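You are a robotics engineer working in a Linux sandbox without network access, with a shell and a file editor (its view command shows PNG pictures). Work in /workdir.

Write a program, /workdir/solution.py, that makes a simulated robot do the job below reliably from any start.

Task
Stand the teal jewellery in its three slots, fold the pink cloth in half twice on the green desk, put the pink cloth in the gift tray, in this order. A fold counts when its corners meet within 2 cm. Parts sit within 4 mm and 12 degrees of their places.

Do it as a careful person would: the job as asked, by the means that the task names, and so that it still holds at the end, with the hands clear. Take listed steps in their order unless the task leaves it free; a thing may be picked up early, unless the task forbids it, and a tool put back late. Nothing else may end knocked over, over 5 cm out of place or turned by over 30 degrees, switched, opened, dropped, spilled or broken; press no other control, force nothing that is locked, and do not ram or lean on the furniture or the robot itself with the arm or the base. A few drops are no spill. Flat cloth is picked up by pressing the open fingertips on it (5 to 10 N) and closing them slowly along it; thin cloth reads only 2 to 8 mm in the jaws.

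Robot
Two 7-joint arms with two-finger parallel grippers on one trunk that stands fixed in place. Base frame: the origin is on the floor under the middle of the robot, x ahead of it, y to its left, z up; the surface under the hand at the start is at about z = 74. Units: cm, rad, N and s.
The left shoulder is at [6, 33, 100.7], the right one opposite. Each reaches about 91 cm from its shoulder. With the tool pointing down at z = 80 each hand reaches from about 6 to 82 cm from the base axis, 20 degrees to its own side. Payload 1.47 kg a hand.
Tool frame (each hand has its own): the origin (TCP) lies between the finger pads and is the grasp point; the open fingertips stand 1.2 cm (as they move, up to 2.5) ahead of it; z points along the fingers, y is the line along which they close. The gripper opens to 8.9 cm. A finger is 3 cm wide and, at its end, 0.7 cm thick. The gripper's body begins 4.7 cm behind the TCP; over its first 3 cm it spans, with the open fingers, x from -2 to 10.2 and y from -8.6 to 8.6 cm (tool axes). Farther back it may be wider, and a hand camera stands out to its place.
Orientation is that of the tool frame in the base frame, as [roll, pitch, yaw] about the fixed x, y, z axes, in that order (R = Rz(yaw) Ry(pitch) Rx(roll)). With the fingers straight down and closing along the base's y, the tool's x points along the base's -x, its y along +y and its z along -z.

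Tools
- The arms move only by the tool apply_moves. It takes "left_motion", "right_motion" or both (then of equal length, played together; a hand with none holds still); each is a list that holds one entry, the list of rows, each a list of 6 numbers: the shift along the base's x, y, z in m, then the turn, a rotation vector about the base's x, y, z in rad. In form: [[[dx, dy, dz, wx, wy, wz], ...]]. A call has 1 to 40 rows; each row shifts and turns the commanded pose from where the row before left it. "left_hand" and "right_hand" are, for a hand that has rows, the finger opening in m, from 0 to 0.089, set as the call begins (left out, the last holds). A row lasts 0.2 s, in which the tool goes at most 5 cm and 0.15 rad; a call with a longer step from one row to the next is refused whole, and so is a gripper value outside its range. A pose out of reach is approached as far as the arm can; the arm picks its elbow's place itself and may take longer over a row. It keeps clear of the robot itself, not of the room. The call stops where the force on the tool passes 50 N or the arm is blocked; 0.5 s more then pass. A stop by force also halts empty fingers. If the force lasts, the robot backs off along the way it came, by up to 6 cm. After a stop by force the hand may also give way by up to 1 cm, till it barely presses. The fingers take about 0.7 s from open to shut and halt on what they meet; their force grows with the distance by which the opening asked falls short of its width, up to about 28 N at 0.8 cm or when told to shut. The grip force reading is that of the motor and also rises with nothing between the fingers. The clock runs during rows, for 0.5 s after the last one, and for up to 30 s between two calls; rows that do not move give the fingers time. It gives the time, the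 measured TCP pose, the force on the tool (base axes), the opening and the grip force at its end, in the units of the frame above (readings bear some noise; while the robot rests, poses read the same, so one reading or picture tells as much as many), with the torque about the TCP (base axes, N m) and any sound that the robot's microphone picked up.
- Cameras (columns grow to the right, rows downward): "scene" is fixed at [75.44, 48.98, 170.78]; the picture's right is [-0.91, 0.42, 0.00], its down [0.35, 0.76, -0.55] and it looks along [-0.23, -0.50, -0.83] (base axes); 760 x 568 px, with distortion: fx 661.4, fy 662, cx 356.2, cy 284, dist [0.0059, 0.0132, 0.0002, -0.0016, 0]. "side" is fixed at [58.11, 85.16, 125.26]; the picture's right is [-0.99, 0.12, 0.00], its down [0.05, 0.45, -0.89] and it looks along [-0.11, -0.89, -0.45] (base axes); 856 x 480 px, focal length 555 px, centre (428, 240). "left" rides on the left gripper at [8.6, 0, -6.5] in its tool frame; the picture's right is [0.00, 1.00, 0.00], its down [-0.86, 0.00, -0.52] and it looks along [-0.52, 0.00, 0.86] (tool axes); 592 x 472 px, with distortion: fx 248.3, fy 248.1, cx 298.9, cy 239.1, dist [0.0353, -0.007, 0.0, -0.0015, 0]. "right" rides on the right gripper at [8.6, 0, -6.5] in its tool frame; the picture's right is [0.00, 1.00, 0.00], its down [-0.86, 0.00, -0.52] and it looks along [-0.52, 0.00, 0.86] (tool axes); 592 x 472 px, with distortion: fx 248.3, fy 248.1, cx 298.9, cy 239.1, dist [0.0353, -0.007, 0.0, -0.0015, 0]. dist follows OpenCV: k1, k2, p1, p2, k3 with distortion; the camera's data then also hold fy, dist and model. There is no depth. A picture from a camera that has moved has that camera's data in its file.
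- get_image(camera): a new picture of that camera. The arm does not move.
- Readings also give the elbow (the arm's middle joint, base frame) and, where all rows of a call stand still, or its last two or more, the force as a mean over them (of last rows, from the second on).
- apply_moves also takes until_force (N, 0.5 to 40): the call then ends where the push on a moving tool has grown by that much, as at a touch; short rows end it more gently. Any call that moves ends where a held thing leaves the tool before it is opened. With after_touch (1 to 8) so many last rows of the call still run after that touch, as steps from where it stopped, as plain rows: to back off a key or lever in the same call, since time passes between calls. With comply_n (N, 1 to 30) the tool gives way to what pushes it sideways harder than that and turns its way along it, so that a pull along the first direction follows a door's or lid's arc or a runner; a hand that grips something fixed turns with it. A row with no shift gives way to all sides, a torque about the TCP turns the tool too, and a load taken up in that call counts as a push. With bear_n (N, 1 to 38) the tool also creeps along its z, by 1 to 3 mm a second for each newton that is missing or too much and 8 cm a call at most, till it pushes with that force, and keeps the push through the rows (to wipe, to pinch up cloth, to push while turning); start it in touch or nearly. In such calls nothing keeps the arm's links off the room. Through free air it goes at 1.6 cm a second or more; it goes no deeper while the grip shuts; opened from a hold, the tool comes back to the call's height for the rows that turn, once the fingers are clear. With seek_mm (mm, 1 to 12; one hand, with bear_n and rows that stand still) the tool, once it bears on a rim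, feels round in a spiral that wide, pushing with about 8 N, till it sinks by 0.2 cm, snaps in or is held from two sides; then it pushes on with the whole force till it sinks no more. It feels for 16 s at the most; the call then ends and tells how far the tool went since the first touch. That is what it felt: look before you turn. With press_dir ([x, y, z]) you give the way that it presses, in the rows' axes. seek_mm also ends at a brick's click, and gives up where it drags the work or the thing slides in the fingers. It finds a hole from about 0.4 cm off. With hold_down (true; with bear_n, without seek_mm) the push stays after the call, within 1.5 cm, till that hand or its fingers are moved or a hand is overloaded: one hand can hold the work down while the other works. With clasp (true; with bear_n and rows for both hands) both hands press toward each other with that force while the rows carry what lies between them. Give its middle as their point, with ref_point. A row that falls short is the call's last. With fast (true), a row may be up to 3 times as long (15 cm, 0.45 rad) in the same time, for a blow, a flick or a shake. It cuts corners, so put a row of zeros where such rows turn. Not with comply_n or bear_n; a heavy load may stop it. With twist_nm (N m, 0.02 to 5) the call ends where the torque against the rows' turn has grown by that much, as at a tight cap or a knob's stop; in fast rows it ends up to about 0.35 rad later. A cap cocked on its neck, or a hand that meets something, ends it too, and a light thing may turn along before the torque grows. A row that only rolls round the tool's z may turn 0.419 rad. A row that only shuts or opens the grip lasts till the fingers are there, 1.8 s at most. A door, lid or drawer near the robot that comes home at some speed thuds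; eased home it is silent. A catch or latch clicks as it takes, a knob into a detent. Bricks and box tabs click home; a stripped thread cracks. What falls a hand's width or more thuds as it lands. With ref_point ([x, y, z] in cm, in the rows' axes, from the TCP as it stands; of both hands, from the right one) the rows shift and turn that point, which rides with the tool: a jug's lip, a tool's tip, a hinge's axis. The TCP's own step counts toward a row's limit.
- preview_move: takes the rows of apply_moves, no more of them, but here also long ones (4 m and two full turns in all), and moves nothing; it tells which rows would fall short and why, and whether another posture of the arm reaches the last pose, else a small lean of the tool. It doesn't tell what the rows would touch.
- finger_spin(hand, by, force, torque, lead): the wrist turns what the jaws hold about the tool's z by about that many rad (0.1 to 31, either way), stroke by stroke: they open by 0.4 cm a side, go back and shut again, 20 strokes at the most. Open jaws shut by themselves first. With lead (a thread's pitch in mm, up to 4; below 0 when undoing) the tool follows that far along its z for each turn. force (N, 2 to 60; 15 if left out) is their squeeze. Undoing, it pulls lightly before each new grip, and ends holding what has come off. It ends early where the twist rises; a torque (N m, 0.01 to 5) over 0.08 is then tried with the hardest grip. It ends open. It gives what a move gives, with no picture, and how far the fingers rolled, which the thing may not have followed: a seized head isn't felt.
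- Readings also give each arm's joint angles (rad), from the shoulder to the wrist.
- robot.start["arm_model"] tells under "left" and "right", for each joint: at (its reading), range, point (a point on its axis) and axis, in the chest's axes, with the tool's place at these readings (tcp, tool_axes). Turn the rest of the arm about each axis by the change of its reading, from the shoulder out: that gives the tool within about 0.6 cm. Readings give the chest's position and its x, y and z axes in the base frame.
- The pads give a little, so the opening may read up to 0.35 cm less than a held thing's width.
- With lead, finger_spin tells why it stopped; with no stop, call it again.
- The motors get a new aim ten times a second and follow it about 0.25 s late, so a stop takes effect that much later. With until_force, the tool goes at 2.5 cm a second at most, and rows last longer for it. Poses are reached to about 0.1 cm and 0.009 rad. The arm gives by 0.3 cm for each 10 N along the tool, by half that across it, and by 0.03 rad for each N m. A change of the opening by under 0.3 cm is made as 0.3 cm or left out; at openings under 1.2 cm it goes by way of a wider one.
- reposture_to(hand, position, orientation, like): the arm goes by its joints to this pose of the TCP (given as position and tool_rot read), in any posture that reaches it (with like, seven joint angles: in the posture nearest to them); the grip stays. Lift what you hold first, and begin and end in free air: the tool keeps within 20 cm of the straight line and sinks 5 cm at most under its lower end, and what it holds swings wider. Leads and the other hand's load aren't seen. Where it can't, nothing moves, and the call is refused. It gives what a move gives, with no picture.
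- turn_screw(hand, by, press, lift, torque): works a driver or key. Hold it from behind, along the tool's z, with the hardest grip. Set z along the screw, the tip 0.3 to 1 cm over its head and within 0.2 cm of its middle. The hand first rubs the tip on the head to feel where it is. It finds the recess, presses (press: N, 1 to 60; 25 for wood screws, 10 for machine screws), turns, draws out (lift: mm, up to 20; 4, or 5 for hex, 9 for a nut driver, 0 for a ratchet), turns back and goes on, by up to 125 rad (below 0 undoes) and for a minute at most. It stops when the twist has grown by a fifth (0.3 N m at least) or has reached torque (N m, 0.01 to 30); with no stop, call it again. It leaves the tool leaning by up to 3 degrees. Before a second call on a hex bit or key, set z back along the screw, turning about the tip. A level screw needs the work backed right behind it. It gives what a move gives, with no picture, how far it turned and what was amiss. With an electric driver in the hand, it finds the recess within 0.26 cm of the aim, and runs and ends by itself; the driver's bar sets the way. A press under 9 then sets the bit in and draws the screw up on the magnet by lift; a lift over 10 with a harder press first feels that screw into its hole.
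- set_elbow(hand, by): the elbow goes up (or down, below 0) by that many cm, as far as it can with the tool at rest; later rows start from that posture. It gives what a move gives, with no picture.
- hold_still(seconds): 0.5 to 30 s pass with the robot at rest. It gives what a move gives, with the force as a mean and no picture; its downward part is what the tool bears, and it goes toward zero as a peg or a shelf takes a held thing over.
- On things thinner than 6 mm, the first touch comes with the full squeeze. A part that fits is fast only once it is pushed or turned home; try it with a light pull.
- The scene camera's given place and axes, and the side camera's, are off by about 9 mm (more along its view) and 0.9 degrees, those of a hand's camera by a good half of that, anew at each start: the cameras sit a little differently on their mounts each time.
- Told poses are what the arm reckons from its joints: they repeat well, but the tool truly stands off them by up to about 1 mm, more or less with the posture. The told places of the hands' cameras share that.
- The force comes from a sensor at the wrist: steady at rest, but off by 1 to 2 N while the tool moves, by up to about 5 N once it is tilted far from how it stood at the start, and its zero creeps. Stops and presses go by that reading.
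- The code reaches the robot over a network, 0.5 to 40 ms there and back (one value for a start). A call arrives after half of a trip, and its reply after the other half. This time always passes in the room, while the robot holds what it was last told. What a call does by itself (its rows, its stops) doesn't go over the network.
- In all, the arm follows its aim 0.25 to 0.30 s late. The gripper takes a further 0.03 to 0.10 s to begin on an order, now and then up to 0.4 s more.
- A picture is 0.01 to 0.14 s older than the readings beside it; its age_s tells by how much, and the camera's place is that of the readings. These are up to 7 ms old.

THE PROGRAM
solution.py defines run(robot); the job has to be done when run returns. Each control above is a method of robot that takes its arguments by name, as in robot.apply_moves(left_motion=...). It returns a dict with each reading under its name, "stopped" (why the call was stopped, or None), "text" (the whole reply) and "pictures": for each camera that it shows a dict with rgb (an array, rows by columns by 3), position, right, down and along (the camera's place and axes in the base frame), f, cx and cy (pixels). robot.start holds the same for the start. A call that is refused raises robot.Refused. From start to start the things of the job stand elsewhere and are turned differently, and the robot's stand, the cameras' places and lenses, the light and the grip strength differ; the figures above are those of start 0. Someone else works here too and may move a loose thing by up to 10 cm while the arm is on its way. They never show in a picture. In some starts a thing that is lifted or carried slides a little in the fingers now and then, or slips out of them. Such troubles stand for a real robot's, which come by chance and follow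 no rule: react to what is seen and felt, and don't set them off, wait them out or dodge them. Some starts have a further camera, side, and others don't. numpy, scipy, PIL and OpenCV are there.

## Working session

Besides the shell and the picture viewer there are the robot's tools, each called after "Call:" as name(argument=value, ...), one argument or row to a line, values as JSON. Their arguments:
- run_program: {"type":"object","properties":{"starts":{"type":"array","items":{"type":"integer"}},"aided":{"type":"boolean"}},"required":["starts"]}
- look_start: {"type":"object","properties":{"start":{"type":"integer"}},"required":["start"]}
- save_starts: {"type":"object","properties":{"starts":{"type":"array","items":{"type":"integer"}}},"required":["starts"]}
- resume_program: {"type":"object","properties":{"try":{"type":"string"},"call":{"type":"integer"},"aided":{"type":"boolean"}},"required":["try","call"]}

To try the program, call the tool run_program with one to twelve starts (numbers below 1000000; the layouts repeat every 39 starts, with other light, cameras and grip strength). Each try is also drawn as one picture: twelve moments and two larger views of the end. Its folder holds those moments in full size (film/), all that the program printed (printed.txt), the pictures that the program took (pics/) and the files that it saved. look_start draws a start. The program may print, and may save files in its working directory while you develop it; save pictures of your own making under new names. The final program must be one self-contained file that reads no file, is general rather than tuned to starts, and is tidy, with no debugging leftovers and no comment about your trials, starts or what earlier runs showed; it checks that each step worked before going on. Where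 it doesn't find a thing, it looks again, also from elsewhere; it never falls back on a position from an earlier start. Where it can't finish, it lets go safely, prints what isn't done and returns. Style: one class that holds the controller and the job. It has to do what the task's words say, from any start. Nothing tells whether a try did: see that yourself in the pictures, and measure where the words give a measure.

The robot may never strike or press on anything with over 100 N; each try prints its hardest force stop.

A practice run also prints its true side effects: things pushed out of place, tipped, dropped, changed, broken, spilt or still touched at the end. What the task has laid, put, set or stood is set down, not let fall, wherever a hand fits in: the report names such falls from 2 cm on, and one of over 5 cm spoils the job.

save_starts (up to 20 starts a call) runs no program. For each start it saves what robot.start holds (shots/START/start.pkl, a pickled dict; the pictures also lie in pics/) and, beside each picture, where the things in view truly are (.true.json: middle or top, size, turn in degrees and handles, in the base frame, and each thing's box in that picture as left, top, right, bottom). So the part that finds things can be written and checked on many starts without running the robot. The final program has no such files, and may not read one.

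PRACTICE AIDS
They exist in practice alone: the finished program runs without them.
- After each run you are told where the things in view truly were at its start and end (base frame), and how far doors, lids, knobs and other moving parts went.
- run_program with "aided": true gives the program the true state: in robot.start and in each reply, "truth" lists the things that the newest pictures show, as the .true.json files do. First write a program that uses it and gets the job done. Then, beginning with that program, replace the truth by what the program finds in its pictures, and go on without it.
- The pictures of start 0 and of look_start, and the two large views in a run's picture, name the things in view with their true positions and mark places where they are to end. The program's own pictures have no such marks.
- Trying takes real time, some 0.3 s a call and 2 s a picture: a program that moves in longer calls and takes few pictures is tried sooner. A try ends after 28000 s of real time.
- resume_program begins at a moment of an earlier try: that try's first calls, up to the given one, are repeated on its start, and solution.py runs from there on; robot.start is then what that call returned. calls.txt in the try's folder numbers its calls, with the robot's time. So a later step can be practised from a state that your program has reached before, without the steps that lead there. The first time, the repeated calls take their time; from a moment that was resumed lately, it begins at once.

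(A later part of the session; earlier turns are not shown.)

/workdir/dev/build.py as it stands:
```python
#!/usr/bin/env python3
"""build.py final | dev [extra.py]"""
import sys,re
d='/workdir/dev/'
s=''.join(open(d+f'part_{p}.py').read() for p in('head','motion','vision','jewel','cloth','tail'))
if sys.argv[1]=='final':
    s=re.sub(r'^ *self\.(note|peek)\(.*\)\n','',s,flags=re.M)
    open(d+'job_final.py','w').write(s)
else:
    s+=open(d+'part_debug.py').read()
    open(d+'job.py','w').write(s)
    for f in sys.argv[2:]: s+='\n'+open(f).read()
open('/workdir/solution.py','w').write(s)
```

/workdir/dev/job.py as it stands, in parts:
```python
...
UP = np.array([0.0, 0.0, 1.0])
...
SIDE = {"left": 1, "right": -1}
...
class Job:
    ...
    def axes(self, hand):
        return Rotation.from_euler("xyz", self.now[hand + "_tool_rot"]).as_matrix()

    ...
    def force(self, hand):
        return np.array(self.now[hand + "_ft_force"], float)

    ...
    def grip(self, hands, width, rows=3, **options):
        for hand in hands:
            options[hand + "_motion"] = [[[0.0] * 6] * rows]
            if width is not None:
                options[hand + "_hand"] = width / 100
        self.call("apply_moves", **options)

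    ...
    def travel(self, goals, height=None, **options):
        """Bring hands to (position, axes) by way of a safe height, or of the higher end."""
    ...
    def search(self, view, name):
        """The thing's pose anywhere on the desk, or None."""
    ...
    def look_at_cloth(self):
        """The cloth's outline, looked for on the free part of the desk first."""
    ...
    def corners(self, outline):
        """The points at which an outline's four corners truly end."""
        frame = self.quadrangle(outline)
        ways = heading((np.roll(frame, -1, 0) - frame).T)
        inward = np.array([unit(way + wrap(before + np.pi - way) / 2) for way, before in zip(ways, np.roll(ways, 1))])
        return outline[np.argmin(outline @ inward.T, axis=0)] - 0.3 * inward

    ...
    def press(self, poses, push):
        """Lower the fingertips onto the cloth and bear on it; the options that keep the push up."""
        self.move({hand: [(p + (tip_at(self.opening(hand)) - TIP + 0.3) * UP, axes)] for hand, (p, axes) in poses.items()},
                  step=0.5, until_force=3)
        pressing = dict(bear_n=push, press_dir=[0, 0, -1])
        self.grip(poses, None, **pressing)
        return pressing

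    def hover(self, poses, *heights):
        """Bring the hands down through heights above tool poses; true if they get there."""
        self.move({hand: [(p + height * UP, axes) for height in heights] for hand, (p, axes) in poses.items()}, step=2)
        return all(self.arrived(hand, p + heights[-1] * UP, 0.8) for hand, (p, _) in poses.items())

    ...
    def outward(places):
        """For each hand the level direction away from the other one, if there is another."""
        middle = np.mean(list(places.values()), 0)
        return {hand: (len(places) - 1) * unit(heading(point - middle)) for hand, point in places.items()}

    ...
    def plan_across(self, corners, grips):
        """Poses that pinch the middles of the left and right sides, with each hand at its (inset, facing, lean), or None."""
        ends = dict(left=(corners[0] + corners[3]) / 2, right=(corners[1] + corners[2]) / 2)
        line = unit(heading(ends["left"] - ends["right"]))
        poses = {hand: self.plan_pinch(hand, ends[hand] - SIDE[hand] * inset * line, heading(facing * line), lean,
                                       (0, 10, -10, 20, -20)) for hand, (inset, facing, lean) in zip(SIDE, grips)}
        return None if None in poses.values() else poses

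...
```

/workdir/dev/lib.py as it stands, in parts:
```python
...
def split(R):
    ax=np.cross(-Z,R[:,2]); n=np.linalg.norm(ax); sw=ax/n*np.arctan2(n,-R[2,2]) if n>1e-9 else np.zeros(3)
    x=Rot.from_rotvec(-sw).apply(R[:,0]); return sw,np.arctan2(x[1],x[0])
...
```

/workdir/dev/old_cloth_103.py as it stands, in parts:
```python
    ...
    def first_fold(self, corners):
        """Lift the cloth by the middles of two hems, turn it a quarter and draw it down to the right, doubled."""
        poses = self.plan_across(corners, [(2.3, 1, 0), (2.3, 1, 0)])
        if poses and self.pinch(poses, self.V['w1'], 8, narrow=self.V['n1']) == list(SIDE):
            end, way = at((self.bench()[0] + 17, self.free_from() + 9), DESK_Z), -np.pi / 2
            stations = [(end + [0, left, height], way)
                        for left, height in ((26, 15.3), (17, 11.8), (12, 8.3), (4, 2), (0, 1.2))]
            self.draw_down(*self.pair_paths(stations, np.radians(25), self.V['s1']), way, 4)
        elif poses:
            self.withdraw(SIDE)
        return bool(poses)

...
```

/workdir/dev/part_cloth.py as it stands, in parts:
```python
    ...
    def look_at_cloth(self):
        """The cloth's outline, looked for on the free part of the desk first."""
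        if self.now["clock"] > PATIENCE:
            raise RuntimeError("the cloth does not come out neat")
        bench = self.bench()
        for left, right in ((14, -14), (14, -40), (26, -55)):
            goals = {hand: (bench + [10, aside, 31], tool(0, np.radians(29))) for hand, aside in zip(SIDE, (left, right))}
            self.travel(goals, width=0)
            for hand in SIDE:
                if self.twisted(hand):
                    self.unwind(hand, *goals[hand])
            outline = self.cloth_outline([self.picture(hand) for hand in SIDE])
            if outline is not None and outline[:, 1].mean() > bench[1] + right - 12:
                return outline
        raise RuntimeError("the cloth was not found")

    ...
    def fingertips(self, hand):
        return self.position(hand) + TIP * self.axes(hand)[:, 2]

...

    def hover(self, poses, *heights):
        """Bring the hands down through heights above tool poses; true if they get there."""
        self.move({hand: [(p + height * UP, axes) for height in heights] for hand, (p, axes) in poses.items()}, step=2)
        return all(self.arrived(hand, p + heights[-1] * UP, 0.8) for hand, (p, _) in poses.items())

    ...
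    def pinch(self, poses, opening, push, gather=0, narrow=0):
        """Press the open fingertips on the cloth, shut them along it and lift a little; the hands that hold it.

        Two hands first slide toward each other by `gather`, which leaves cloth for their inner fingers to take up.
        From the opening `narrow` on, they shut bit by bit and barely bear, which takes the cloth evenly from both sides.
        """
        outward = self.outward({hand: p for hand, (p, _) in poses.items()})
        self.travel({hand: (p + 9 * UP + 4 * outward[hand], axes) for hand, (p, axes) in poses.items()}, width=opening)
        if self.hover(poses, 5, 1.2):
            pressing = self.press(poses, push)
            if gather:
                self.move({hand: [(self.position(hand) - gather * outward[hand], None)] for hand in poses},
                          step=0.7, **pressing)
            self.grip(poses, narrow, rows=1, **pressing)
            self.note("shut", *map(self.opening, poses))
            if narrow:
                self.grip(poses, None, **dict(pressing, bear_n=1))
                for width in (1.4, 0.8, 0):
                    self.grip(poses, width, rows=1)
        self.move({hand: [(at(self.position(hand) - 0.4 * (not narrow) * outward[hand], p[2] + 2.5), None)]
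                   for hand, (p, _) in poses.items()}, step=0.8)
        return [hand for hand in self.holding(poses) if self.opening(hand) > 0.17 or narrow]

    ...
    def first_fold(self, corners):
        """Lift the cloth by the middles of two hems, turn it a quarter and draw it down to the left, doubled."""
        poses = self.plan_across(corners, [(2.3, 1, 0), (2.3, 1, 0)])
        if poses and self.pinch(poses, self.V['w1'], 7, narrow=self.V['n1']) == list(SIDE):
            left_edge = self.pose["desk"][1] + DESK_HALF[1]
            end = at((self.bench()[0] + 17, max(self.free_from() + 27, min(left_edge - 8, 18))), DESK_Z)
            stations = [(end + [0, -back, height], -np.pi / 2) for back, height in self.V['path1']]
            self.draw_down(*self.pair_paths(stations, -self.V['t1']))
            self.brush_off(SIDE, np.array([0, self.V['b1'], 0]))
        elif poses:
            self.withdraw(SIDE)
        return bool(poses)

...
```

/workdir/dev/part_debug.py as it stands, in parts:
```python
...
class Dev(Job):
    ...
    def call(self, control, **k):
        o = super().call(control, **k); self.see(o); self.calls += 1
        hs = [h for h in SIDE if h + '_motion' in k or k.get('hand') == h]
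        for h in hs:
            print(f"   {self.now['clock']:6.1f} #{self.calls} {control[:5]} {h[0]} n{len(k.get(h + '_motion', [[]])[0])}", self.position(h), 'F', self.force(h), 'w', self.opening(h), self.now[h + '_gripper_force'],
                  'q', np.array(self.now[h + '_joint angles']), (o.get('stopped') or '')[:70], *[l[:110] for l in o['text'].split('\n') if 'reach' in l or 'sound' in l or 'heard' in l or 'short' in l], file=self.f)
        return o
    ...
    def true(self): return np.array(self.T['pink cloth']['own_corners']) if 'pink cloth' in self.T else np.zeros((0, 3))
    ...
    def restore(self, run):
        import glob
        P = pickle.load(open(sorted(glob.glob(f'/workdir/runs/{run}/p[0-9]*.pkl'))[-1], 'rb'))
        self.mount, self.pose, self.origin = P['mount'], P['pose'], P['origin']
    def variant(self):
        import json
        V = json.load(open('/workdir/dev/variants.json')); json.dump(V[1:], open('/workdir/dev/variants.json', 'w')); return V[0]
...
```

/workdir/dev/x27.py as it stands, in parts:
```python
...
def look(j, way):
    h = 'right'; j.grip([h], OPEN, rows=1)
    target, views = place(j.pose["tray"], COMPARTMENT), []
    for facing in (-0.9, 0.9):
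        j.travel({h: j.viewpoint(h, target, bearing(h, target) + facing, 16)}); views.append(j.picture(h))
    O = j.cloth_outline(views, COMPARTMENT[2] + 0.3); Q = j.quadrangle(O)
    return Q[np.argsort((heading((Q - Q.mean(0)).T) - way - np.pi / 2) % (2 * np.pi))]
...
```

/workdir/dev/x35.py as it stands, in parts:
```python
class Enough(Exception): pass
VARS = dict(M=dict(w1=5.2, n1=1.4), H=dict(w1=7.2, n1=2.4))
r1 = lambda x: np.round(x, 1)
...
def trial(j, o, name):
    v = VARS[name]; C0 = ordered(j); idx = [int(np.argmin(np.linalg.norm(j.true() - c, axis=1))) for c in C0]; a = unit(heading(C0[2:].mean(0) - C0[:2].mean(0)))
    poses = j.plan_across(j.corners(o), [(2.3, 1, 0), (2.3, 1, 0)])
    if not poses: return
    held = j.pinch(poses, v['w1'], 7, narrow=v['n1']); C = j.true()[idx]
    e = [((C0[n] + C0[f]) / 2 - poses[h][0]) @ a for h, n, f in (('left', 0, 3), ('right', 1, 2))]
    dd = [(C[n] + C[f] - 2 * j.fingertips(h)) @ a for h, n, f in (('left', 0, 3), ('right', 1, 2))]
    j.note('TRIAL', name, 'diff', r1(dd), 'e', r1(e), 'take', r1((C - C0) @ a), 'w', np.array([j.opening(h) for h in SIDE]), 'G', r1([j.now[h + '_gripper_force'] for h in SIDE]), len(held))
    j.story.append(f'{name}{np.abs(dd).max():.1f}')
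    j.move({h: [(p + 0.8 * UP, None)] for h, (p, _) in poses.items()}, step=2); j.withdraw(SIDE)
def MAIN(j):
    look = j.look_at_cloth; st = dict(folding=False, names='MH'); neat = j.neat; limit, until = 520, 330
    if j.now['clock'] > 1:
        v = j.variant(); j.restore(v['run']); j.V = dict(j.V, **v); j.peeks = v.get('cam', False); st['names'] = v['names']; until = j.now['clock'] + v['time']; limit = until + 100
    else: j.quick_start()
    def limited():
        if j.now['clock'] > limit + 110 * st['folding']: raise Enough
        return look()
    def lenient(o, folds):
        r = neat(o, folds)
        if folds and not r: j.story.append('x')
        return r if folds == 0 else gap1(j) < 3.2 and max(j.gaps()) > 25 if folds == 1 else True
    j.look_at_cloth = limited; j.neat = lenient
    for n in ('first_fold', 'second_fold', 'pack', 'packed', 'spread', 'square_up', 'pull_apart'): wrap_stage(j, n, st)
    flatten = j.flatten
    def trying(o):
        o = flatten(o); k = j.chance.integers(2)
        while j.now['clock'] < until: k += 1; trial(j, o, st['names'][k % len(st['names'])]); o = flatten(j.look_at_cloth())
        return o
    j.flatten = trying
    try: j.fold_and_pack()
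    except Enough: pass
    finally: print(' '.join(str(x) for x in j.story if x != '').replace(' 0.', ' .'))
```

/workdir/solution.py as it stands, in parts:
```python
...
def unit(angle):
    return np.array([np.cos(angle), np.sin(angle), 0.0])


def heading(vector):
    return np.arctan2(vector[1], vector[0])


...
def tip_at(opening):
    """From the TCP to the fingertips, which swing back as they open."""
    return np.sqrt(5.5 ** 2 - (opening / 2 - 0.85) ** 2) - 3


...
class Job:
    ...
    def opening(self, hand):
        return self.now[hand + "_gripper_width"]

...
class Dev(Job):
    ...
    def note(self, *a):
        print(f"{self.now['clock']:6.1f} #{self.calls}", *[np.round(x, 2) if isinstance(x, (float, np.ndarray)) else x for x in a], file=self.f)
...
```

```bash
cd /workdir; grep -h "TRIAL\|square\|SKIP\|Error\|R pull_apart end\|fold end\|R pack end\|NEAT" runs/116_*/log.txt | sed 's/R pull_apart end .* top/pull/; s/np.float64//g; s/\(\.[0-9][0-9]\)[0-9]*/\1/g; s/  */ /g' | cut -c1-200
```

```text
 183.4 #3 NEAT 0 [ 0.45 -0.94 -0.49 -0.38] [0.43 0.58 0.48 0.41]
 183.4 #3 R square_up begin [28.1, 29.0, 28.7, 29.1, 41.0, 40.2] None -0.57 [-0.09 -1.07 -0.2 -0.48]
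 183.4 #3 square -1.18 {(3, 2): (0.74), (2, 1): (0.96), (3, 0): (0.69)}
 192.2 #9 pull 1.1 -0.47 [-0.19 -0.99 0.3 -0.37]
 201.6 #15 pull 0.7 -0.71 [ 0.1 0.23 0.22 -0.47]
 209.3 #21 pull 0.7 -0.39 [0.02 0.12 0.11 0.43]
 212.1 #24 square -1.06 {(0, 2): (0.38)}
 220.9 #30 pull 0.7 -0.2 [0.12 0.22 0.41 0.33]
 223.7 #33 square -0.78 {(0, 2): (0.32)}
 232.7 #39 pull 0.7 -0.1 [0.21 0.31 0.41 0.32]
 235.6 #42 square -0.47 {}
 235.6 #42 R square_up end [[-14.3, -15.2], [15.2, -14.3], [14.3, 15.3], [-15.2, 14.2]] z [0.7 0.1 0.1 0.1] max 41.8 top 0.7 -0.1 [0.21 0.31 0.41 0.32]
 235.6 #42 NEAT 0 [0.61 0.13 0.16 0.44] [0.34 0.25 0.38 0.35]
 264.0 #52 TRIAL M diff [-0.2 2.2] e [0.1 0. ] take [ 1.8 3.2 -1.1 -2.1] w [0.21 0.21] G [18. 15.6] 2
 271.4 #58 NEAT 0 [ 0.64 -3.38 -0.04 -3.41] [0.41 0.25 0.38 0.25]
 271.4 #58 R square_up begin [25.7, 29.5, 25.8, 29.4, 39.1, 39.0] None -0.06 [ 0.18 -3.54 0.27 -3.43]
 271.4 #58 square -0.45 {(2, 1): (2.18), (3, 0): (2.20)}
 281.1 #64 pull 1.5 -0.11 [ 0.4 0.28 0.32 -2.83]
 289.5 #70 pull 0.7 -0.12 [ 0.3 -0.33 0.44 0.48]
 292.3 #73 square -0.56 {(0, 2): (0.27)}
 301.1 #79 pull 0.8 -0.07 [ 0.38 -0.24 0.44 0.37]
 303.9 #82 square -0.46 {}
 303.9 #82 R square_up end [[-13.5, -15.7], [15.4, -13.8], [13.8, 15.8], [-15.7, 13.8]] z [0.8 0.1 0.1 0.1] max 41.7 top 0.8 -0.07 [ 0.38 -0.24 0.44 0.37]
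 303.9 #82 NEAT 0 [ 0.76 -0.12 0.1 0.39] [0.32 0.23 0.49 0.3 ]
 338.9 #97 R first_fold end True [[-15.5, 1.6], [-14.0, -1.6], [15.6, -0.1], [14.1, 0.2]] z [0.1 0.1 0.1 0.1] max 31.1 top 1.5 2.11 [-25.67 0.44 -27.67 0.43]
 341.1 #100 NEAT 1 [ 1.87 0.24 -0.37 0.31] [0.27 1.73 0.26 0.23]
 342.7 #103 NEAT 0 [-12.68 0.06 -15.15 0.47] [0.26 1.89 0.3 0.2 ]
```

```bash
cd /workdir; cat > dev/x36.py <<'E'
def MAIN(j):
    v = j.variant(); j.restore(v['run']); o = j.look_at_cloth(); C0 = j.true()
    poses = j.plan_across(j.corners(o), [(2.3, 1, 0), (2.3, 1, 0)]); out = j.outward({h: p for h, (p, _) in poses.items()})
    j.travel({h: (p + 9 * UP + 4 * out[h], R) for h, (p, R) in poses.items()}, width=5.2); j.hover(poses, 5, 1.2); j.grip(poses, None)
    T0 = {h: np.array(j.now[h + '_torque']) for h in SIDE}; F0 = {h: j.force(h) for h in SIDE}
    def show(name):
        print(name, *[f"| {h[0]} F {np.round((j.force(h) - F0[h]) @ j.axes(h), 1)} Tx {(np.array(j.now[h + '_torque']) - T0[h]) @ j.axes(h)[:, 0]:.3f} tilt {j.axes(h)[2, 1]:.4f}" for h in SIDE])
    show('free'); j.grip(poses, None); show('free')
    pressing = j.press(poses, 7); show('press'); j.grip(poses, None, **pressing); show('press')
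    for d in (0.01, -0.02, 0.01):
        j.call('apply_moves', **{h + '_motion': [[[0, 0, 0, *(d * j.axes(h)[:, 0])], [0.0] * 6, [0.0] * 6]] for h in SIDE}, **pressing); show(f'roll {d}')
    for n in (4, 2.7, 1.4):
        j.grip(poses, n, rows=3, **pressing); show(f'w {n}'); print('  take', np.round((j.true() - C0)[:, 0], 1))
    print(C0.tolist())
E
echo '[{"run":"084_start327"}]' > dev/variants.json; python3 dev/build.py dev dev/x36.py
```

```text
(no output)
```

Call:
resume_program(
  try="084_start327",
  call=95,
  aided=true,
)

```text
start 327: the program ran to its end; ended at 205 s after 16 calls; force stops 0; side effects: gt cloth is still touched; picture: runs/117_start327/film.png
truly, at the start (base frame, cm): blue gift tray middle [57.6, -24.9, 75.4], turned -89.0 degrees; teal resin bangle middle [39.3, 26.8, 78.2], turned 103.0 degrees; teal resin ring middle [40.9, 19.6, 76.5], turned 103.0 degrees; teal resin pendant middle [42.1, 14.4, 76.7], turned 103.0 degrees; pink cloth middle [57.7, 21.4, 75.7], its own corners [[57.8, 10.5, 74.1], [52.5, 20.3, 74.1], [64.8, 32.0, 76.3], [60.4, 28.7, 74.7]], 21% lying open; green desk top [54.9, -6.2, 74.0], turned -90.0 degrees; gift tray top [53.9, -24.9, 74.4], turned -89.0 degrees; jewellery rest middle [40.5, 21.7, 75.0], turned -77.0 degrees
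truly, at the end (base frame, cm): blue gift tray middle [57.6, -24.9, 75.4], turned -89.0 degrees; teal resin bangle middle [36.3, -17.0, 78.2], turned 87.0 degrees; teal resin ring middle [35.9, -24.8, 76.5], turned 87.0 degrees; teal resin pendant middle [35.7, -30.0, 76.7], turned 87.0 degrees; pink cloth middle [50.6, 15.4, 74.3], its own corners [[38.6, 0.3, 74.8], [63.4, 1.2, 74.1], [63.0, 30.7, 74.1], [37.7, 29.5, 74.1]], 85% lying open; green desk top [54.9, -6.2, 74.0], turned -90.0 degrees; gift tray top [53.9, -24.9, 74.4], turned -89.0 degrees; jewellery rest middle [36.1, -22.8, 75.0], turned -93.0 degrees
truly, parts that move: door lever turns from 0 (shut) to 40 (open) degrees: -0 at the start, -0 to -0 on the way, -0 at the end
free | l F [0. 0. 0.] Tx 0.000 tilt -0.0016 | r F [0. 0. 0.] Tx 0.000 tilt 0.0016
free | l F [-0.2  0.3 -0.4] Tx 0.049 tilt -0.0016 | r F [-0.1 -0.  -0. ] Tx -0.011 tilt 0.0016
press | l F [ 0.1 -1.5 -8.5] Tx 0.189 tilt 0.0016 | r F [-0.9 -0.4 -7.5] Tx 0.152 tilt 0.0016
press | l F [-0.3 -0.3 -7.2] Tx 0.189 tilt 0.0016 | r F [-0.7 -0.3 -6.1] Tx 0.101 tilt 0.0016
roll 0.01 | l F [-0.5 -0.2 -6.7] Tx -0.051 tilt -0.0036 | r F [-1.  -0.5 -7.3] Tx -0.029 tilt -0.0016
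roll -0.02 | l F [ 0.5 -0.3 -8. ] Tx 0.310 tilt 0.0066 | r F [ 0.3 -0.9 -6.7] Tx 0.171 tilt 0.0046
roll 0.01 | l F [-0.6 -0.5 -6.9] Tx 0.049 tilt 0.0006 | r F [ 0.4 -1.  -6.8] Tx 0.171 tilt 0.0046
w 4 | l F [-0.7  0.1 -7. ] Tx 0.158 tilt 0.0016 | r F [ 0.3  0.5 -6.7] Tx 0.051 tilt 0.0036
  take [ 0.7 -0.2 -0.3  0.6]
w 2.7 | l F [ 0.  -0.3 -7.2] Tx 0.049 tilt -0.0006 | r F [ 0.6 -0.7 -7.1] Tx -0.009 tilt 0.0016
  take [ 1.3 -0.7 -0.9  1.3]
w 1.4 | l F [-0.3  0.4 -5.4] Tx 0.039 tilt 0.0056 | r F [ 0.3 -1.7 -7.3] Tx 0.051 tilt 0.0056
  take [ 1.9 -1.4 -1.5  1.9]
[[36.7, 0.3, 74.9], [64.8, 1.5, 74.1], [64.5, 30.5, 74.1], [35.8, 29.4, 74.1]]
```

```bash
cd /workdir; python3 - <<'E'
s=open('dev/part_cloth.py').read()
s=s.replace('''    def hover(self, poses, *heights):''','''    def rocking(self, hand):
        """The level axis across the fingers' stroke, times the torque about it at the fingertips."""
        across = unit(heading(self.axes(hand)[:, 1]) + np.pi / 2)
        lever = tip_at(self.opening(hand)) * self.axes(hand)[:, 2] / 100
        return across * (across @ (self.now[hand + "_torque"] - np.cross(lever, self.force(hand))))

    def press_evenly(self, poses, push):
        """Press the open fingertips on the cloth and rock each hand till both of its fingers bear alike."""
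        unloaded = dict.fromkeys(poses, 0)
        for _ in range(2):
            self.grip(poses, None, rows=2)
            unloaded = {hand: unloaded[hand] + self.rocking(hand) / 2 for hand in poses}
        pressing = self.press(poses, push)
        for rad_per_nm in (0.05, 0.04, 0.03):
            self.note("rock", np.array([(self.rocking(h) - unloaded[h]) @ self.axes(h)[:, 0] for h in poses]))
            turns = {hand: rad_per_nm * (self.rocking(hand) - unloaded[hand]) for hand in poses}
            self.call("apply_moves", **pressing,
                      **{hand + "_motion": [[[0, 0, 0, *turns[hand]], [0] * 6, [0] * 6]] for hand in poses})
        self.note("rock", np.array([(self.rocking(h) - unloaded[h]) @ self.axes(h)[:, 0] for h in poses]), 'end')
        return pressing

    def hover(self, poses, *heights):''')
s=s.replace('''        if self.hover(poses, 5, 1.2):
            pressing = self.press(poses, push)''','''        if self.hover(poses, 5, 1.2):
            pressing = self.press_evenly(poses, push)''')
s=s.replace("bench + [10, aside, 31]","bench + [7, aside, 31]")
s=s.replace("self.pinch(poses, self.V['w1'], 7,","self.pinch(poses, self.V['w1'], 8,")
open('dev/part_cloth.py','w').write(s)
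t=open('dev/x35.py').read()
t=t.replace("VARS = dict(M=","VARS = dict(S=dict(w1=4, n1=0), M=").replace("names='MH'","names='SH'").replace("j.pinch(poses, v['w1'], 7,","j.pinch(poses, v['w1'], 8,")
t=t.replace("    flatten = j.flatten\n","""    if j.now['clock'] > 1 and v.get('one'): trial(j, look(), v['one']); return
    flatten = j.flatten
""")
open('dev/x35.py','w').write(t)
E
echo '[{"run":"084_start327","time":70,"names":"M","one":"M"}]' > dev/variants.json; python3 dev/build.py dev dev/x35.py; python3 -m py_compile solution.py
```

```text
(no output)
```

Call:
resume_program(
  try="084_start327",
  call=95,
  aided=true,
)

```text
start 327: the program ran to its end; ended at 215 s after 21 calls; force stops 0; side effects: none; picture: runs/118_start327/film.png
truly, at the start (base frame, cm): blue gift tray middle [57.6, -24.9, 75.4], turned -89.0 degrees; teal resin bangle middle [39.3, 26.8, 78.2], turned 103.0 degrees; teal resin ring middle [40.9, 19.6, 76.5], turned 103.0 degrees; teal resin pendant middle [42.1, 14.4, 76.7], turned 103.0 degrees; pink cloth middle [57.7, 21.4, 75.7], its own corners [[57.8, 10.5, 74.1], [52.5, 20.3, 74.1], [64.8, 32.0, 76.3], [60.4, 28.7, 74.7]], 21% lying open; green desk top [54.9, -6.2, 74.0], turned -90.0 degrees; gift tray top [53.9, -24.9, 74.4], turned -89.0 degrees; jewellery rest middle [40.5, 21.7, 75.0], turned -77.0 degrees
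truly, at the end (base frame, cm): blue gift tray middle [57.6, -24.9, 75.4], turned -89.0 degrees; teal resin bangle middle [36.3, -17.0, 78.2], turned 87.0 degrees; teal resin ring middle [35.9, -24.8, 76.5], turned 87.0 degrees; teal resin pendant middle [35.7, -30.0, 76.7], turned 87.0 degrees; pink cloth middle [50.8, 15.3, 74.4], its own corners [[39.6, 0.2, 74.9], [62.8, 1.2, 74.1], [62.7, 30.4, 74.1], [37.8, 28.9, 74.1]], 83% lying open; green desk top [54.9, -6.2, 74.0], turned -90.0 degrees; gift tray top [53.9, -24.9, 74.4], turned -89.0 degrees; jewellery rest middle [36.1, -22.8, 75.0], turned -93.0 degrees; door lever middle [82.2, 56.2, 102.1], turned to -0.0 degrees (shut 0.0, open 40.0)
truly, parts that move: door lever turns from 0 (shut) to 40 (open) degrees: -0 at the start, -0 to -0 on the way, -0 at the end
```

```bash
cd /workdir; grep -h "TRIAL\|rock\|Error" runs/118_*/log.txt | cut -c1-200
```

```text
 194.8 #9 rock [0.16 0.12]
 196.0 #10 rock [-0.06 -0.07]
 197.2 #11 rock [-0.05  0.06]
 198.4 #12 rock [-0.02  0.04] end
 211.5 #18 TRIAL M diff [0.2 0.9] e [-0. -0.] take [ 2.   3.  -2.1 -1.9] w [0.21 0.24] G [14.9  6.1] 2
```

Call:
run_program(
  starts=[469,471,483,486,491,492,464,477,481,479,495,473],
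  aided=true,
)

```text
start 469: the program ran to its end; ended at 50 s after 27 calls; force stops 0; side effects: none; picture: runs/119_start469/film.png
truly, at the start (base frame, cm): blue gift tray middle [66.0, -23.7, 75.4], turned -151.0 degrees; teal resin bangle middle [55.3, 16.2, 78.2], turned 66.0 degrees; teal resin ring middle [52.3, 9.4, 76.5], turned 66.0 degrees; teal resin pendant middle [50.1, 4.6, 76.7], turned 66.0 degrees; pink cloth middle [68.4, 13.4, 75.8], its own corners [[69.6, 4.0, 74.1], [63.6, 10.7, 74.1], [71.7, 24.5, 74.1], [71.1, 21.0, 76.0]], 18% lying open; green desk top [64.9, -11.2, 74.0], turned -90.0 degrees; gift tray top [64.2, -20.5, 74.4], turned -151.0 degrees; jewellery rest middle [53.2, 11.4, 75.0], turned -114.0 degrees
truly, at the end (base frame, cm): blue gift tray middle [66.0, -23.7, 75.4], turned -151.0 degrees; teal resin bangle middle [45.5, -22.5, 78.2], turned 111.0 degrees; teal resin ring middle [48.2, -29.5, 76.5], turned 111.0 degrees; teal resin pendant middle [50.1, -34.4, 76.7], turned 111.0 degrees; pink cloth middle [68.4, 13.4, 75.8], its own corners [[69.6, 4.0, 74.1], [63.6, 10.7, 74.1], [71.7, 24.5, 74.1], [71.1, 21.0, 76.0]], 18% lying open; green desk top [64.9, -11.2, 74.0], turned -90.0 degrees; gift tray top [64.2, -20.5, 74.4], turned -151.0 degrees; jewellery rest middle [47.4, -27.5, 75.0], turned -69.0 degrees
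Traceback (most recent call last):
  File "solution.py", line 1650, in run
    try: MAIN(job)
         ~~~~^^^^^
  File "solution.py", line 1698, in MAIN
    if j.now['clock'] > 1 and v.get('one'): trial(j, look(), v['one']); return
                              ^
UnboundLocalError: cannot access local variable 'v' where it is not associated with a value

start 471: the program ran to its end; ended at 53 s after 27 calls; force stops 0; side effects: none; picture: runs/119_start471/film.png
truly, at the start (base frame, cm): blue gift tray middle [50.3, -32.3, 75.4], turned -14.0 degrees; teal resin bangle middle [37.0, 15.5, 78.2], turned 96.0 degrees; teal resin ring middle [37.7, 8.1, 76.5], turned 96.0 degrees; teal resin pendant middle [38.2, 2.8, 76.7], turned 96.0 degrees; pink cloth middle [61.0, 11.0, 75.7], its own corners [[67.9, 5.0, 74.1], [58.1, 7.6, 74.1], [59.4, 23.1, 75.2], [66.7, 21.3, 74.1]], 27% lying open; green desk top [54.9, -11.2, 74.0], turned -90.0 degrees; gift tray top [49.5, -35.9, 74.4], turned -14.0 degrees; jewellery rest middle [37.5, 10.3, 75.0], turned -84.0 degrees
truly, at the end (base frame, cm): blue gift tray middle [50.3, -32.3, 75.4], turned -14.0 degrees; teal resin bangle middle [67.0, -35.5, 78.2], turned 81.0 degrees; teal resin ring middle [65.7, -43.2, 76.5], turned 81.0 degrees; teal resin pendant middle [64.9, -48.4, 76.7], turned 81.0 degrees; pink cloth middle [61.0, 11.0, 75.7], its own corners [[67.9, 5.0, 74.1], [58.1, 7.6, 74.1], [59.4, 23.1, 75.2], [66.7, 21.3, 74.1]], 27% lying open; green desk top [54.9, -11.2, 74.0], turned -90.0 degrees; gift tray top [49.5, -35.9, 74.4], turned -14.0 degrees; jewellery rest middle [66.0, -41.2, 75.0], turned -99.0 degrees
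Traceback (most recent call last):
  File "solution.py", line 1650, in run
    try: MAIN(job)
         ~~~~^^^^^
  File "solution.py", line 1698, in MAIN
    if j.now['clock'] > 1 and v.get('one'): trial(j, look(), v['one']); return
                              ^
UnboundLocalError: cannot access local variable 'v' where it is not associated with a value

start 483: the program ran to its end; ended at 56 s after 27 calls; force stops 0; side effects: none; picture: runs/119_start483/film.png
truly, at the start (base frame, cm): blue gift tray middle [57.6, -24.9, 75.4], turned -89.0 degrees; teal resin bangle middle [39.3, 26.8, 78.2], turned 103.0 degrees; teal resin ring middle [40.9, 19.6, 76.5], turned 103.0 degrees; teal resin pendant middle [42.1, 14.4, 76.7], turned 103.0 degrees; pink cloth middle [57.7, 21.4, 75.7], its own corners [[57.8, 10.5, 74.1], [52.5, 20.3, 74.1], [64.8, 32.0, 76.3], [60.4, 28.7, 74.7]], 21% lying open; green desk top [54.9, -6.2, 74.0], turned -90.0 degrees; gift tray top [53.9, -24.9, 74.4], turned -89.0 degrees; jewellery rest middle [40.5, 21.7, 75.0], turned -77.0 degrees
truly, at the end (base frame, cm): blue gift tray middle [57.6, -24.9, 75.4], turned -89.0 degrees; teal resin bangle middle [36.1, -17.4, 78.2], turned 88.0 degrees; teal resin ring middle [35.9, -24.9, 76.5], turned 88.0 degrees; teal resin pendant middle [35.7, -30.2, 76.7], turned 88.0 degrees; pink cloth middle [57.7, 21.4, 75.7], its own corners [[57.8, 10.5, 74.1], [52.5, 20.3, 74.1], [64.8, 32.0, 76.3], [60.4, 28.7, 74.7]], 21% lying open; green desk top [54.9, -6.2, 74.0], turned -90.0 degrees; gift tray top [53.9, -24.9, 74.4], turned -89.0 degrees; jewellery rest middle [35.9, -22.7, 75.0], turned -92.0 degrees
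Traceback (most recent call last):
  File "solution.py", line 1650, in run
    try: MAIN(job)
         ~~~~^^^^^
  File "solution.py", line 1698, in MAIN
    if j.now['clock'] > 1 and v.get('one'): trial(j, look(), v['one']); return
                              ^
UnboundLocalError: cannot access local variable 'v' where it is not associated with a value

start 486: the program ran to its end; ended at 58 s after 27 calls; force stops 0; side effects: none; picture: runs/119_start486/film.png
truly, at the start (base frame, cm): blue gift tray middle [63.5, -18.6, 75.4], turned -112.0 degrees; teal resin bangle middle [50.3, 20.6, 78.2], turned 83.0 degrees; teal resin ring middle [49.4, 13.2, 76.5], turned 83.0 degrees; teal resin pendant middle [48.7, 8.0, 76.7], turned 83.0 degrees; pink cloth middle [69.9, 17.9, 75.6], its own corners [[77.4, 7.6, 74.1], [66.5, 13.7, 74.1], [73.4, 28.1, 74.1], [65.1, 25.0, 76.4]], 26% lying open; green desk top [64.9, -6.2, 74.0], turned -90.0 degrees; gift tray top [60.1, -17.2, 74.4], turned -112.0 degrees; jewellery rest middle [49.6, 15.4, 75.0], turned -97.0 degrees
truly, at the end (base frame, cm): blue gift tray middle [63.5, -18.6, 75.4], turned -112.0 degrees; teal resin bangle middle [46.8, -32.5, 78.2], turned 83.0 degrees; teal resin ring middle [45.8, -39.9, 76.5], turned 82.0 degrees; teal resin pendant middle [45.1, -45.1, 76.7], turned 83.0 degrees; pink cloth middle [69.9, 17.9, 75.6], its own corners [[77.4, 7.6, 74.1], [66.5, 13.7, 74.1], [73.4, 28.1, 74.1], [65.1, 25.0, 76.4]], 26% lying open; green desk top [64.9, -6.2, 74.0], turned -90.0 degrees; gift tray top [60.1, -17.2, 74.4], turned -112.0 degrees; jewellery rest middle [46.1, -37.9, 75.0], turned -97.0 degrees
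Traceback (most recent call last):
  File "solution.py", line 1650, in run
    try: MAIN(job)
         ~~~~^^^^^
  File "solution.py", line 1698, in MAIN
    if j.now['clock'] > 1 and v.get('one'): trial(j, look(), v['one']); return
                              ^
UnboundLocalError: cannot access local variable 'v' where it is not associated with a value

start 491: the program ran to its end; ended at 52 s after 27 calls; force stops 0; side effects: none; picture: runs/119_start491/film.png
truly, at the start (base frame, cm): blue gift tray middle [60.0, -20.7, 75.4], turned 90.0 degrees; teal resin bangle middle [43.8, 19.0, 78.2], turned 95.0 degrees; teal resin ring middle [44.4, 11.6, 76.5], turned 95.0 degrees; teal resin pendant middle [44.8, 6.3, 76.7], turned 95.0 degrees; pink cloth middle [62.6, 13.8, 75.7], its own corners [[65.6, 4.1, 74.1], [57.3, 11.2, 74.2], [65.5, 25.7, 74.1], [63.1, 23.6, 76.5]], 22% lying open; green desk top [59.9, -6.2, 74.0], turned -90.0 degrees; gift tray top [63.7, -20.7, 74.4], turned 90.0 degrees; jewellery rest middle [44.2, 13.8, 75.0], turned -85.0 degrees
truly, at the end (base frame, cm): blue gift tray middle [60.0, -20.7, 75.4], turned 90.0 degrees; teal resin bangle middle [42.3, -36.9, 78.2], turned 154.0 degrees; teal resin ring middle [49.0, -40.1, 76.5], turned 155.0 degrees; teal resin pendant middle [53.8, -42.4, 76.7], turned 154.0 degrees; pink cloth middle [62.6, 13.8, 75.7], its own corners [[65.6, 4.1, 74.1], [57.3, 11.2, 74.2], [65.5, 25.7, 74.1], [63.1, 23.6, 76.5]], 22% lying open; green desk top [59.9, -6.2, 74.0], turned -90.0 degrees; gift tray top [63.7, -20.7, 74.4], turned 90.0 degrees; jewellery rest middle [47.0, -39.2, 75.0], turned -25.0 degrees
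Traceback (most recent call last):
  File "solution.py", line 1650, in run
    try: MAIN(job)
         ~~~~^^^^^
  File "solution.py", line 1698, in MAIN
    if j.now['clock'] > 1 and v.get('one'): trial(j, look(), v['one']); return
                              ^
UnboundLocalError: cannot access local variable 'v' where it is not associated with a value

start 492: the program ran to its end; ended at 55 s after 27 calls; force stops 0; side effects: none; picture: runs/119_start492/film.png
truly, at the start (base frame, cm): blue gift tray middle [60.5, -39.5, 75.4], turned 18.0 degrees; teal resin bangle middle [42.6, 9.2, 78.2], turned 124.0 degrees; teal resin ring middle [46.7, 3.1, 76.5], turned 124.0 degrees; teal resin pendant middle [49.7, -1.3, 76.7], turned 124.0 degrees; pink cloth middle [64.7, 2.7, 75.5], its own corners [[70.2, -6.0, 74.1], [60.1, -1.4, 74.1], [66.4, 15.5, 74.1], [68.8, 13.3, 74.1]], 27% lying open; green desk top [59.9, -16.2, 74.0], turned -90.0 degrees; gift tray top [61.7, -43.0, 74.4], turned 18.0 degrees; jewellery rest middle [45.5, 4.9, 75.0], turned -56.0 degrees
truly, at the end (base frame, cm): blue gift tray middle [60.5, -39.5, 75.4], turned 18.0 degrees; teal resin bangle middle [40.6, -32.9, 78.2], turned 94.0 degrees; teal resin ring middle [41.1, -40.6, 76.5], turned 94.0 degrees; teal resin pendant middle [41.5, -46.1, 76.7], turned 94.0 degrees; pink cloth middle [64.7, 2.7, 75.5], its own corners [[70.2, -6.0, 74.1], [60.1, -1.4, 74.1], [66.4, 15.5, 74.1], [68.8, 13.3, 74.1]], 27% lying open; green desk top [59.9, -16.2, 74.0], turned -90.0 degrees; gift tray top [61.7, -43.0, 74.4], turned 18.0 degrees; jewellery rest middle [41.0, -38.6, 75.0], turned -86.0 degrees
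Traceback (most recent call last):
  File "solution.py", line 1650, in run
    try: MAIN(job)
         ~~~~^^^^^
  File "solution.py", line 1698, in MAIN
    if j.now['clock'] > 1 and v.get('one'): trial(j, look(), v['one']); return
                              ^
UnboundLocalError: cannot access local variable 'v' where it is not associated with a value

start 464: the program ran to its end; ended at 52 s after 27 calls; force stops 0; side effects: none; picture: runs/119_start464/film.png
truly, at the start (base frame, cm): blue gift tray middle [71.8, -16.5, 75.4], turned 21.0 degrees; teal resin bangle middle [55.2, 23.2, 78.2], turned 118.0 degrees; teal resin ring middle [58.7, 16.7, 76.5], turned 118.0 degrees; teal resin pendant middle [61.2, 12.0, 76.7], turned 118.0 degrees; pink cloth middle [72.9, 22.3, 75.9], its own corners [[76.3, 13.0, 74.1], [68.0, 20.2, 74.1], [75.6, 33.9, 74.1], [73.7, 31.6, 77.1]], 22% lying open; green desk top [69.9, -6.2, 74.0], turned -90.0 degrees; gift tray top [73.1, -20.0, 74.4], turned 21.0 degrees; jewellery rest middle [57.7, 18.6, 75.0], turned -62.0 degrees
truly, at the end (base frame, cm): blue gift tray middle [71.8, -16.5, 75.4], turned 21.0 degrees; teal resin bangle middle [51.4, -18.1, 78.2], turned 119.0 degrees; teal resin ring middle [54.8, -24.5, 76.5], turned 119.0 degrees; teal resin pendant middle [57.4, -29.3, 76.7], turned 119.0 degrees; pink cloth middle [72.9, 22.3, 75.9], its own corners [[76.3, 13.0, 74.1], [68.0, 20.2, 74.1], [75.6, 33.9, 74.1], [73.7, 31.6, 77.1]], 22% lying open; green desk top [69.9, -6.2, 74.0], turned -90.0 degrees; gift tray top [73.1, -20.0, 74.4], turned 21.0 degrees; jewellery rest middle [53.9, -22.7, 75.0], turned -61.0 degrees
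Traceback (most recent call last):
  File "solution.py", line 1650, in run
    try: MAIN(job)
         ~~~~^^^^^
  File "solution.py", line 1698, in MAIN
    if j.now['clock'] > 1 and v.get('one'): trial(j, look(), v['one']); return
                              ^
UnboundLocalError: cannot access local variable 'v' where it is not associated with a value

start 477: the program ran to its end; ended at 48 s after 27 calls; force stops 0; side effects: none; picture: runs/119_start477/film.png
truly, at the start (base frame, cm): blue gift tray middle [73.8, -28.4, 75.4], turned 50.0 degrees; teal resin bangle middle [55.8, 21.9, 78.2], turned 89.0 degrees; teal resin ring middle [55.7, 14.5, 76.5], turned 89.0 degrees; teal resin pendant middle [55.7, 9.2, 76.7], turned 89.0 degrees; pink cloth middle [76.6, 14.3, 75.8], its own corners [[83.7, 7.4, 74.1], [74.1, 12.8, 74.2], [75.2, 26.1, 74.1], [84.8, 22.6, 74.1]], 24% lying open; green desk top [74.9, -1.2, 74.0], turned -90.0 degrees; gift tray top [76.6, -30.8, 74.4], turned 50.0 degrees; jewellery rest middle [55.8, 16.7, 75.0], turned -91.0 degrees
truly, at the end (base frame, cm): blue gift tray middle [73.8, -28.4, 75.4], turned 50.0 degrees; teal resin bangle middle [67.3, -4.3, 78.2], turned 0.0 degrees; teal resin ring middle [59.9, -4.2, 76.5], turned -1.0 degrees; teal resin pendant middle [54.6, -4.2, 76.7], turned 0.0 degrees; pink cloth middle [76.6, 14.3, 75.8], its own corners [[83.7, 7.4, 74.1], [74.1, 12.8, 74.2], [75.2, 26.1, 74.1], [84.8, 22.6, 74.1]], 24% lying open; green desk top [74.9, -1.2, 74.0], turned -90.0 degrees; gift tray top [76.6, -30.8, 74.4], turned 50.0 degrees; jewellery rest middle [62.0, -4.3, 75.0], turned 179.0 degrees
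Traceback (most recent call last):
  File "solution.py", line 1650, in run
    try: MAIN(job)
         ~~~~^^^^^
  File "solution.py", line 1698, in MAIN
    if j.now['clock'] > 1 and v.get('one'): trial(j, look(), v['one']); return
                              ^
UnboundLocalError: cannot access local variable 'v' where it is not associated with a value

start 481: the program ran to its end; ended at 53 s after 31 calls; force stops 0; side effects: none; picture: runs/119_start481/film.png
truly, at the start (base frame, cm): blue gift tray middle [65.6, -38.8, 75.4], turned 0.0 degrees; teal resin bangle middle [66.0, 25.8, 78.2], turned 58.0 degrees; teal resin ring middle [62.1, 19.5, 76.5], turned 58.0 degrees; teal resin pendant middle [59.3, 15.0, 76.7], turned 58.0 degrees; pink cloth middle [74.1, 12.8, 75.6], its own corners [[75.5, 2.4, 74.1], [68.8, 10.1, 74.1], [80.5, 24.0, 74.1], [72.9, 20.6, 75.8]], 23% lying open; green desk top [74.9, -6.2, 74.0], turned -90.0 degrees; gift tray top [65.6, -42.5, 74.4], turned 0.0 degrees; jewellery rest middle [63.3, 21.4, 75.0], turned -122.0 degrees
truly, at the end (base frame, cm): blue gift tray middle [65.6, -38.8, 75.4], turned 0.0 degrees; teal resin bangle middle [68.8, -15.4, 78.2], turned -1.0 degrees; teal resin ring middle [61.4, -15.2, 76.5], turned -1.0 degrees; teal resin pendant middle [56.1, -15.0, 76.7], turned -2.0 degrees; pink cloth middle [77.3, -0.1, 75.4], its own corners [[81.9, -5.4, 74.1], [73.5, -5.6, 74.1], [74.7, 12.9, 74.1], [74.4, 2.1, 77.1]], 25% lying open; green desk top [74.9, -6.2, 74.0], turned -90.0 degrees; gift tray top [65.6, -42.5, 74.4], turned 0.0 degrees; jewellery rest middle [63.6, -15.3, 75.0], turned 179.0 degrees
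Traceback (most recent call last):
  File "solution.py", line 1650, in run
    try: MAIN(job)
         ~~~~^^^^^
  File "solution.py", line 1698, in MAIN
    if j.now['clock'] > 1 and v.get('one'): trial(j, look(), v['one']); return
                              ^
UnboundLocalError: cannot access local variable 'v' where it is not associated with a value

start 479: the program ran to its end; ended at 56 s after 27 calls; force stops 0; side effects: none; picture: runs/119_start479/film.png
truly, at the start (base frame, cm): blue gift tray middle [52.9, -24.8, 75.4], turned -137.0 degrees; teal resin bangle middle [43.0, 14.8, 78.2], turned 88.0 degrees; teal resin ring middle [42.8, 7.4, 76.5], turned 88.0 degrees; teal resin pendant middle [42.6, 2.1, 76.7], turned 88.0 degrees; pink cloth middle [56.4, 11.7, 76.0], its own corners [[62.9, 4.3, 74.1], [53.4, 9.0, 74.2], [58.7, 21.4, 74.1], [53.5, 20.6, 76.4]], 18% lying open; green desk top [49.9, -6.2, 74.0], turned -90.0 degrees; gift tray top [50.4, -22.0, 74.4], turned -137.0 degrees; jewellery rest middle [42.8, 9.5, 75.0], turned -92.0 degrees
truly, at the end (base frame, cm): blue gift tray middle [52.9, -24.8, 75.4], turned -137.0 degrees; teal resin bangle middle [29.6, -17.0, 78.2], turned 89.0 degrees; teal resin ring middle [29.5, -24.8, 76.5], turned 89.0 degrees; teal resin pendant middle [29.3, -30.2, 76.7], turned 89.0 degrees; pink cloth middle [56.4, 11.7, 76.0], its own corners [[62.9, 4.3, 74.1], [53.4, 9.0, 74.2], [58.7, 21.4, 74.1], [53.5, 20.6, 76.4]], 18% lying open; green desk top [49.9, -6.2, 74.0], turned -90.0 degrees; gift tray top [50.4, -22.0, 74.4], turned -137.0 degrees; jewellery rest middle [29.5, -22.7, 75.0], turned -91.0 degrees
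Traceback (most recent call last):
  File "solution.py", line 1650, in run
    try: MAIN(job)
         ~~~~^^^^^
  File "solution.py", line 1698, in MAIN
    if j.now['clock'] > 1 and v.get('one'): trial(j, look(), v['one']); return
                              ^
UnboundLocalError: cannot access local variable 'v' where it is not associated with a value

start 495: the program ran to its end; ended at 52 s after 27 calls; force stops 0; side effects: none; picture: runs/119_start495/film.png
truly, at the start (base frame, cm): blue gift tray middle [44.6, -28.1, 75.4], turned -8.0 degrees; teal resin bangle middle [34.0, 20.0, 78.2], turned 107.0 degrees; teal resin ring middle [36.3, 12.9, 76.5], turned 107.0 degrees; teal resin pendant middle [37.9, 7.9, 76.7], turned 107.0 degrees; pink cloth middle [54.7, 21.5, 75.9], its own corners [[62.9, 13.9, 74.1], [52.4, 17.6, 74.1], [53.6, 31.9, 74.1], [49.7, 29.0, 76.9]], 20% lying open; green desk top [49.9, -6.2, 74.0], turned -90.0 degrees; gift tray top [44.0, -31.8, 74.4], turned -8.0 degrees; jewellery rest middle [35.6, 15.0, 75.0], turned -73.0 degrees
truly, at the end (base frame, cm): blue gift tray middle [44.6, -28.1, 75.4], turned -8.0 degrees; teal resin bangle middle [62.2, -29.1, 78.2], turned 78.0 degrees; teal resin ring middle [60.6, -36.6, 76.5], turned 78.0 degrees; teal resin pendant middle [59.4, -41.8, 76.7], turned 78.0 degrees; pink cloth middle [54.7, 21.5, 75.9], its own corners [[62.9, 13.9, 74.1], [52.4, 17.6, 74.1], [53.6, 31.9, 74.1], [49.7, 29.0, 76.9]], 20% lying open; green desk top [49.9, -6.2, 74.0], turned -90.0 degrees; gift tray top [44.0, -31.8, 74.4], turned -8.0 degrees; jewellery rest middle [61.0, -34.6, 75.0], turned -102.0 degrees
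Traceback (most recent call last):
  File "solution.py", line 1650, in run
    try: MAIN(job)
         ~~~~^^^^^
  File "solution.py", line 1698, in MAIN
    if j.now['clock'] > 1 and v.get('one'): trial(j, look(), v['one']); return
                              ^
UnboundLocalError: cannot access local variable 'v' where it is not associated with a value

start 473: the program ran to its end; ended at 66 s after 40 calls; force stops 0; side effects: none; picture: runs/119_start473/film.png
truly, at the start (base frame, cm): blue gift tray middle [66.2, -60.1, 75.4], turned 92.0 degrees; teal resin bangle middle [48.0, 9.7, 78.2], turned 124.0 degrees; teal resin ring middle [52.2, 3.5, 76.5], turned 124.0 degrees; teal resin pendant middle [55.1, -0.9, 76.7], turned 124.0 degrees; pink cloth middle [70.9, 4.3, 76.0], its own corners [[71.6, -5.4, 74.1], [65.2, 2.2, 74.1], [75.2, 13.6, 74.1], [70.5, 11.5, 76.1]], 19% lying open; green desk top [64.9, -21.2, 74.0], turned -90.0 degrees; gift tray top [69.9, -60.0, 74.4], turned 92.0 degrees; jewellery rest middle [50.9, 5.3, 75.0], turned -56.0 degrees
truly, at the end (base frame, cm): blue gift tray middle [66.2, -60.1, 75.4], turned 92.0 degrees; teal resin bangle middle [47.0, -30.4, 78.2], turned -177.0 degrees; teal resin ring middle [54.3, -30.1, 76.5], turned -176.0 degrees; teal resin pendant middle [59.7, -29.6, 76.7], turned -177.0 degrees; pink cloth middle [70.9, 4.3, 76.0], its own corners [[71.6, -5.4, 74.1], [65.2, 2.2, 74.1], [75.2, 13.6, 74.1], [70.5, 11.5, 76.1]], 19% lying open; green desk top [64.9, -21.2, 74.0], turned -90.0 degrees; gift tray top [69.9, -60.0, 74.4], turned 92.0 degrees; jewellery rest middle [52.2, -30.1, 75.0], turned 4.0 degrees
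Traceback (most recent call last):
  File "solution.py", line 1650, in run
    try: MAIN(job)
         ~~~~^^^^^
  File "solution.py", line 1698, in MAIN
    if j.now['clock'] > 1 and v.get('one'): trial(j, look(), v['one']); return
                              ^
UnboundLocalError: cannot access local variable 'v' where it is not associated with a value
```

```bash
cd /workdir; grep "TRIAL\|Error" runs/119_*/log.txt | sed 's/runs.119_start//; s/.log.txt: */ /; s/#[0-9]* TRIAL//; s/  */ /g; s/\[ /[/g; s/ \]/]/g' | cut -c1-200; python3 - <<'E'
import re,glob,numpy as np
A=[];B=[]
for f in glob.glob('runs/119_*/log.txt'):
    L=[l for l in open(f) if ' rock ' in l]
    for i,l in enumerate(L):
        if 'end' in l:
            g=lambda x:[float(y) for y in re.search(r'\[(.*)\]',x)[1].split()]
            A+=g(L[i-3]);B+=g(l)
print(len(A),'rock before',np.mean(A).round(3),np.std(A).round(3),'after',np.mean(B).round(3),np.std(B).round(3))
E
```

```text
464 UnboundLocalError: cannot access local variable 'v' where it is not associated with a value
469 UnboundLocalError: cannot access local variable 'v' where it is not associated with a value
471 UnboundLocalError: cannot access local variable 'v' where it is not associated with a value
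473 UnboundLocalError: cannot access local variable 'v' where it is not associated with a value
477 UnboundLocalError: cannot access local variable 'v' where it is not associated with a value
479 UnboundLocalError: cannot access local variable 'v' where it is not associated with a value
481 UnboundLocalError: cannot access local variable 'v' where it is not associated with a value
483 UnboundLocalError: cannot access local variable 'v' where it is not associated with a value
486 UnboundLocalError: cannot access local variable 'v' where it is not associated with a value
491 UnboundLocalError: cannot access local variable 'v' where it is not associated with a value
492 UnboundLocalError: cannot access local variable 'v' where it is not associated with a value
495 UnboundLocalError: cannot access local variable 'v' where it is not associated with a value
0 rock before nan nan after nan nan
numpy/_core/fromnumeric.py:3860: RuntimeWarning: Mean of empty slice.
  return _methods._mean(a, axis=axis, dtype=dtype,
numpy/_core/_methods.py:144: RuntimeWarning: invalid value encountered in scalar divide
  ret = ret.dtype.type(ret / rcount)
numpy/_core/_methods.py:222: RuntimeWarning: Degrees of freedom <= 0 for slice
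  ret = _var(a, axis=axis, dtype=dtype, out=out, ddof=ddof,
numpy/_core/_methods.py:180: RuntimeWarning: invalid value encountered in divide
  arrmean = um.true_divide(arrmean, div, out=arrmean,
numpy/_core/_methods.py:214: RuntimeWarning: invalid value encountered in scalar divide
  ret = ret.dtype.type(ret / rcount)
```

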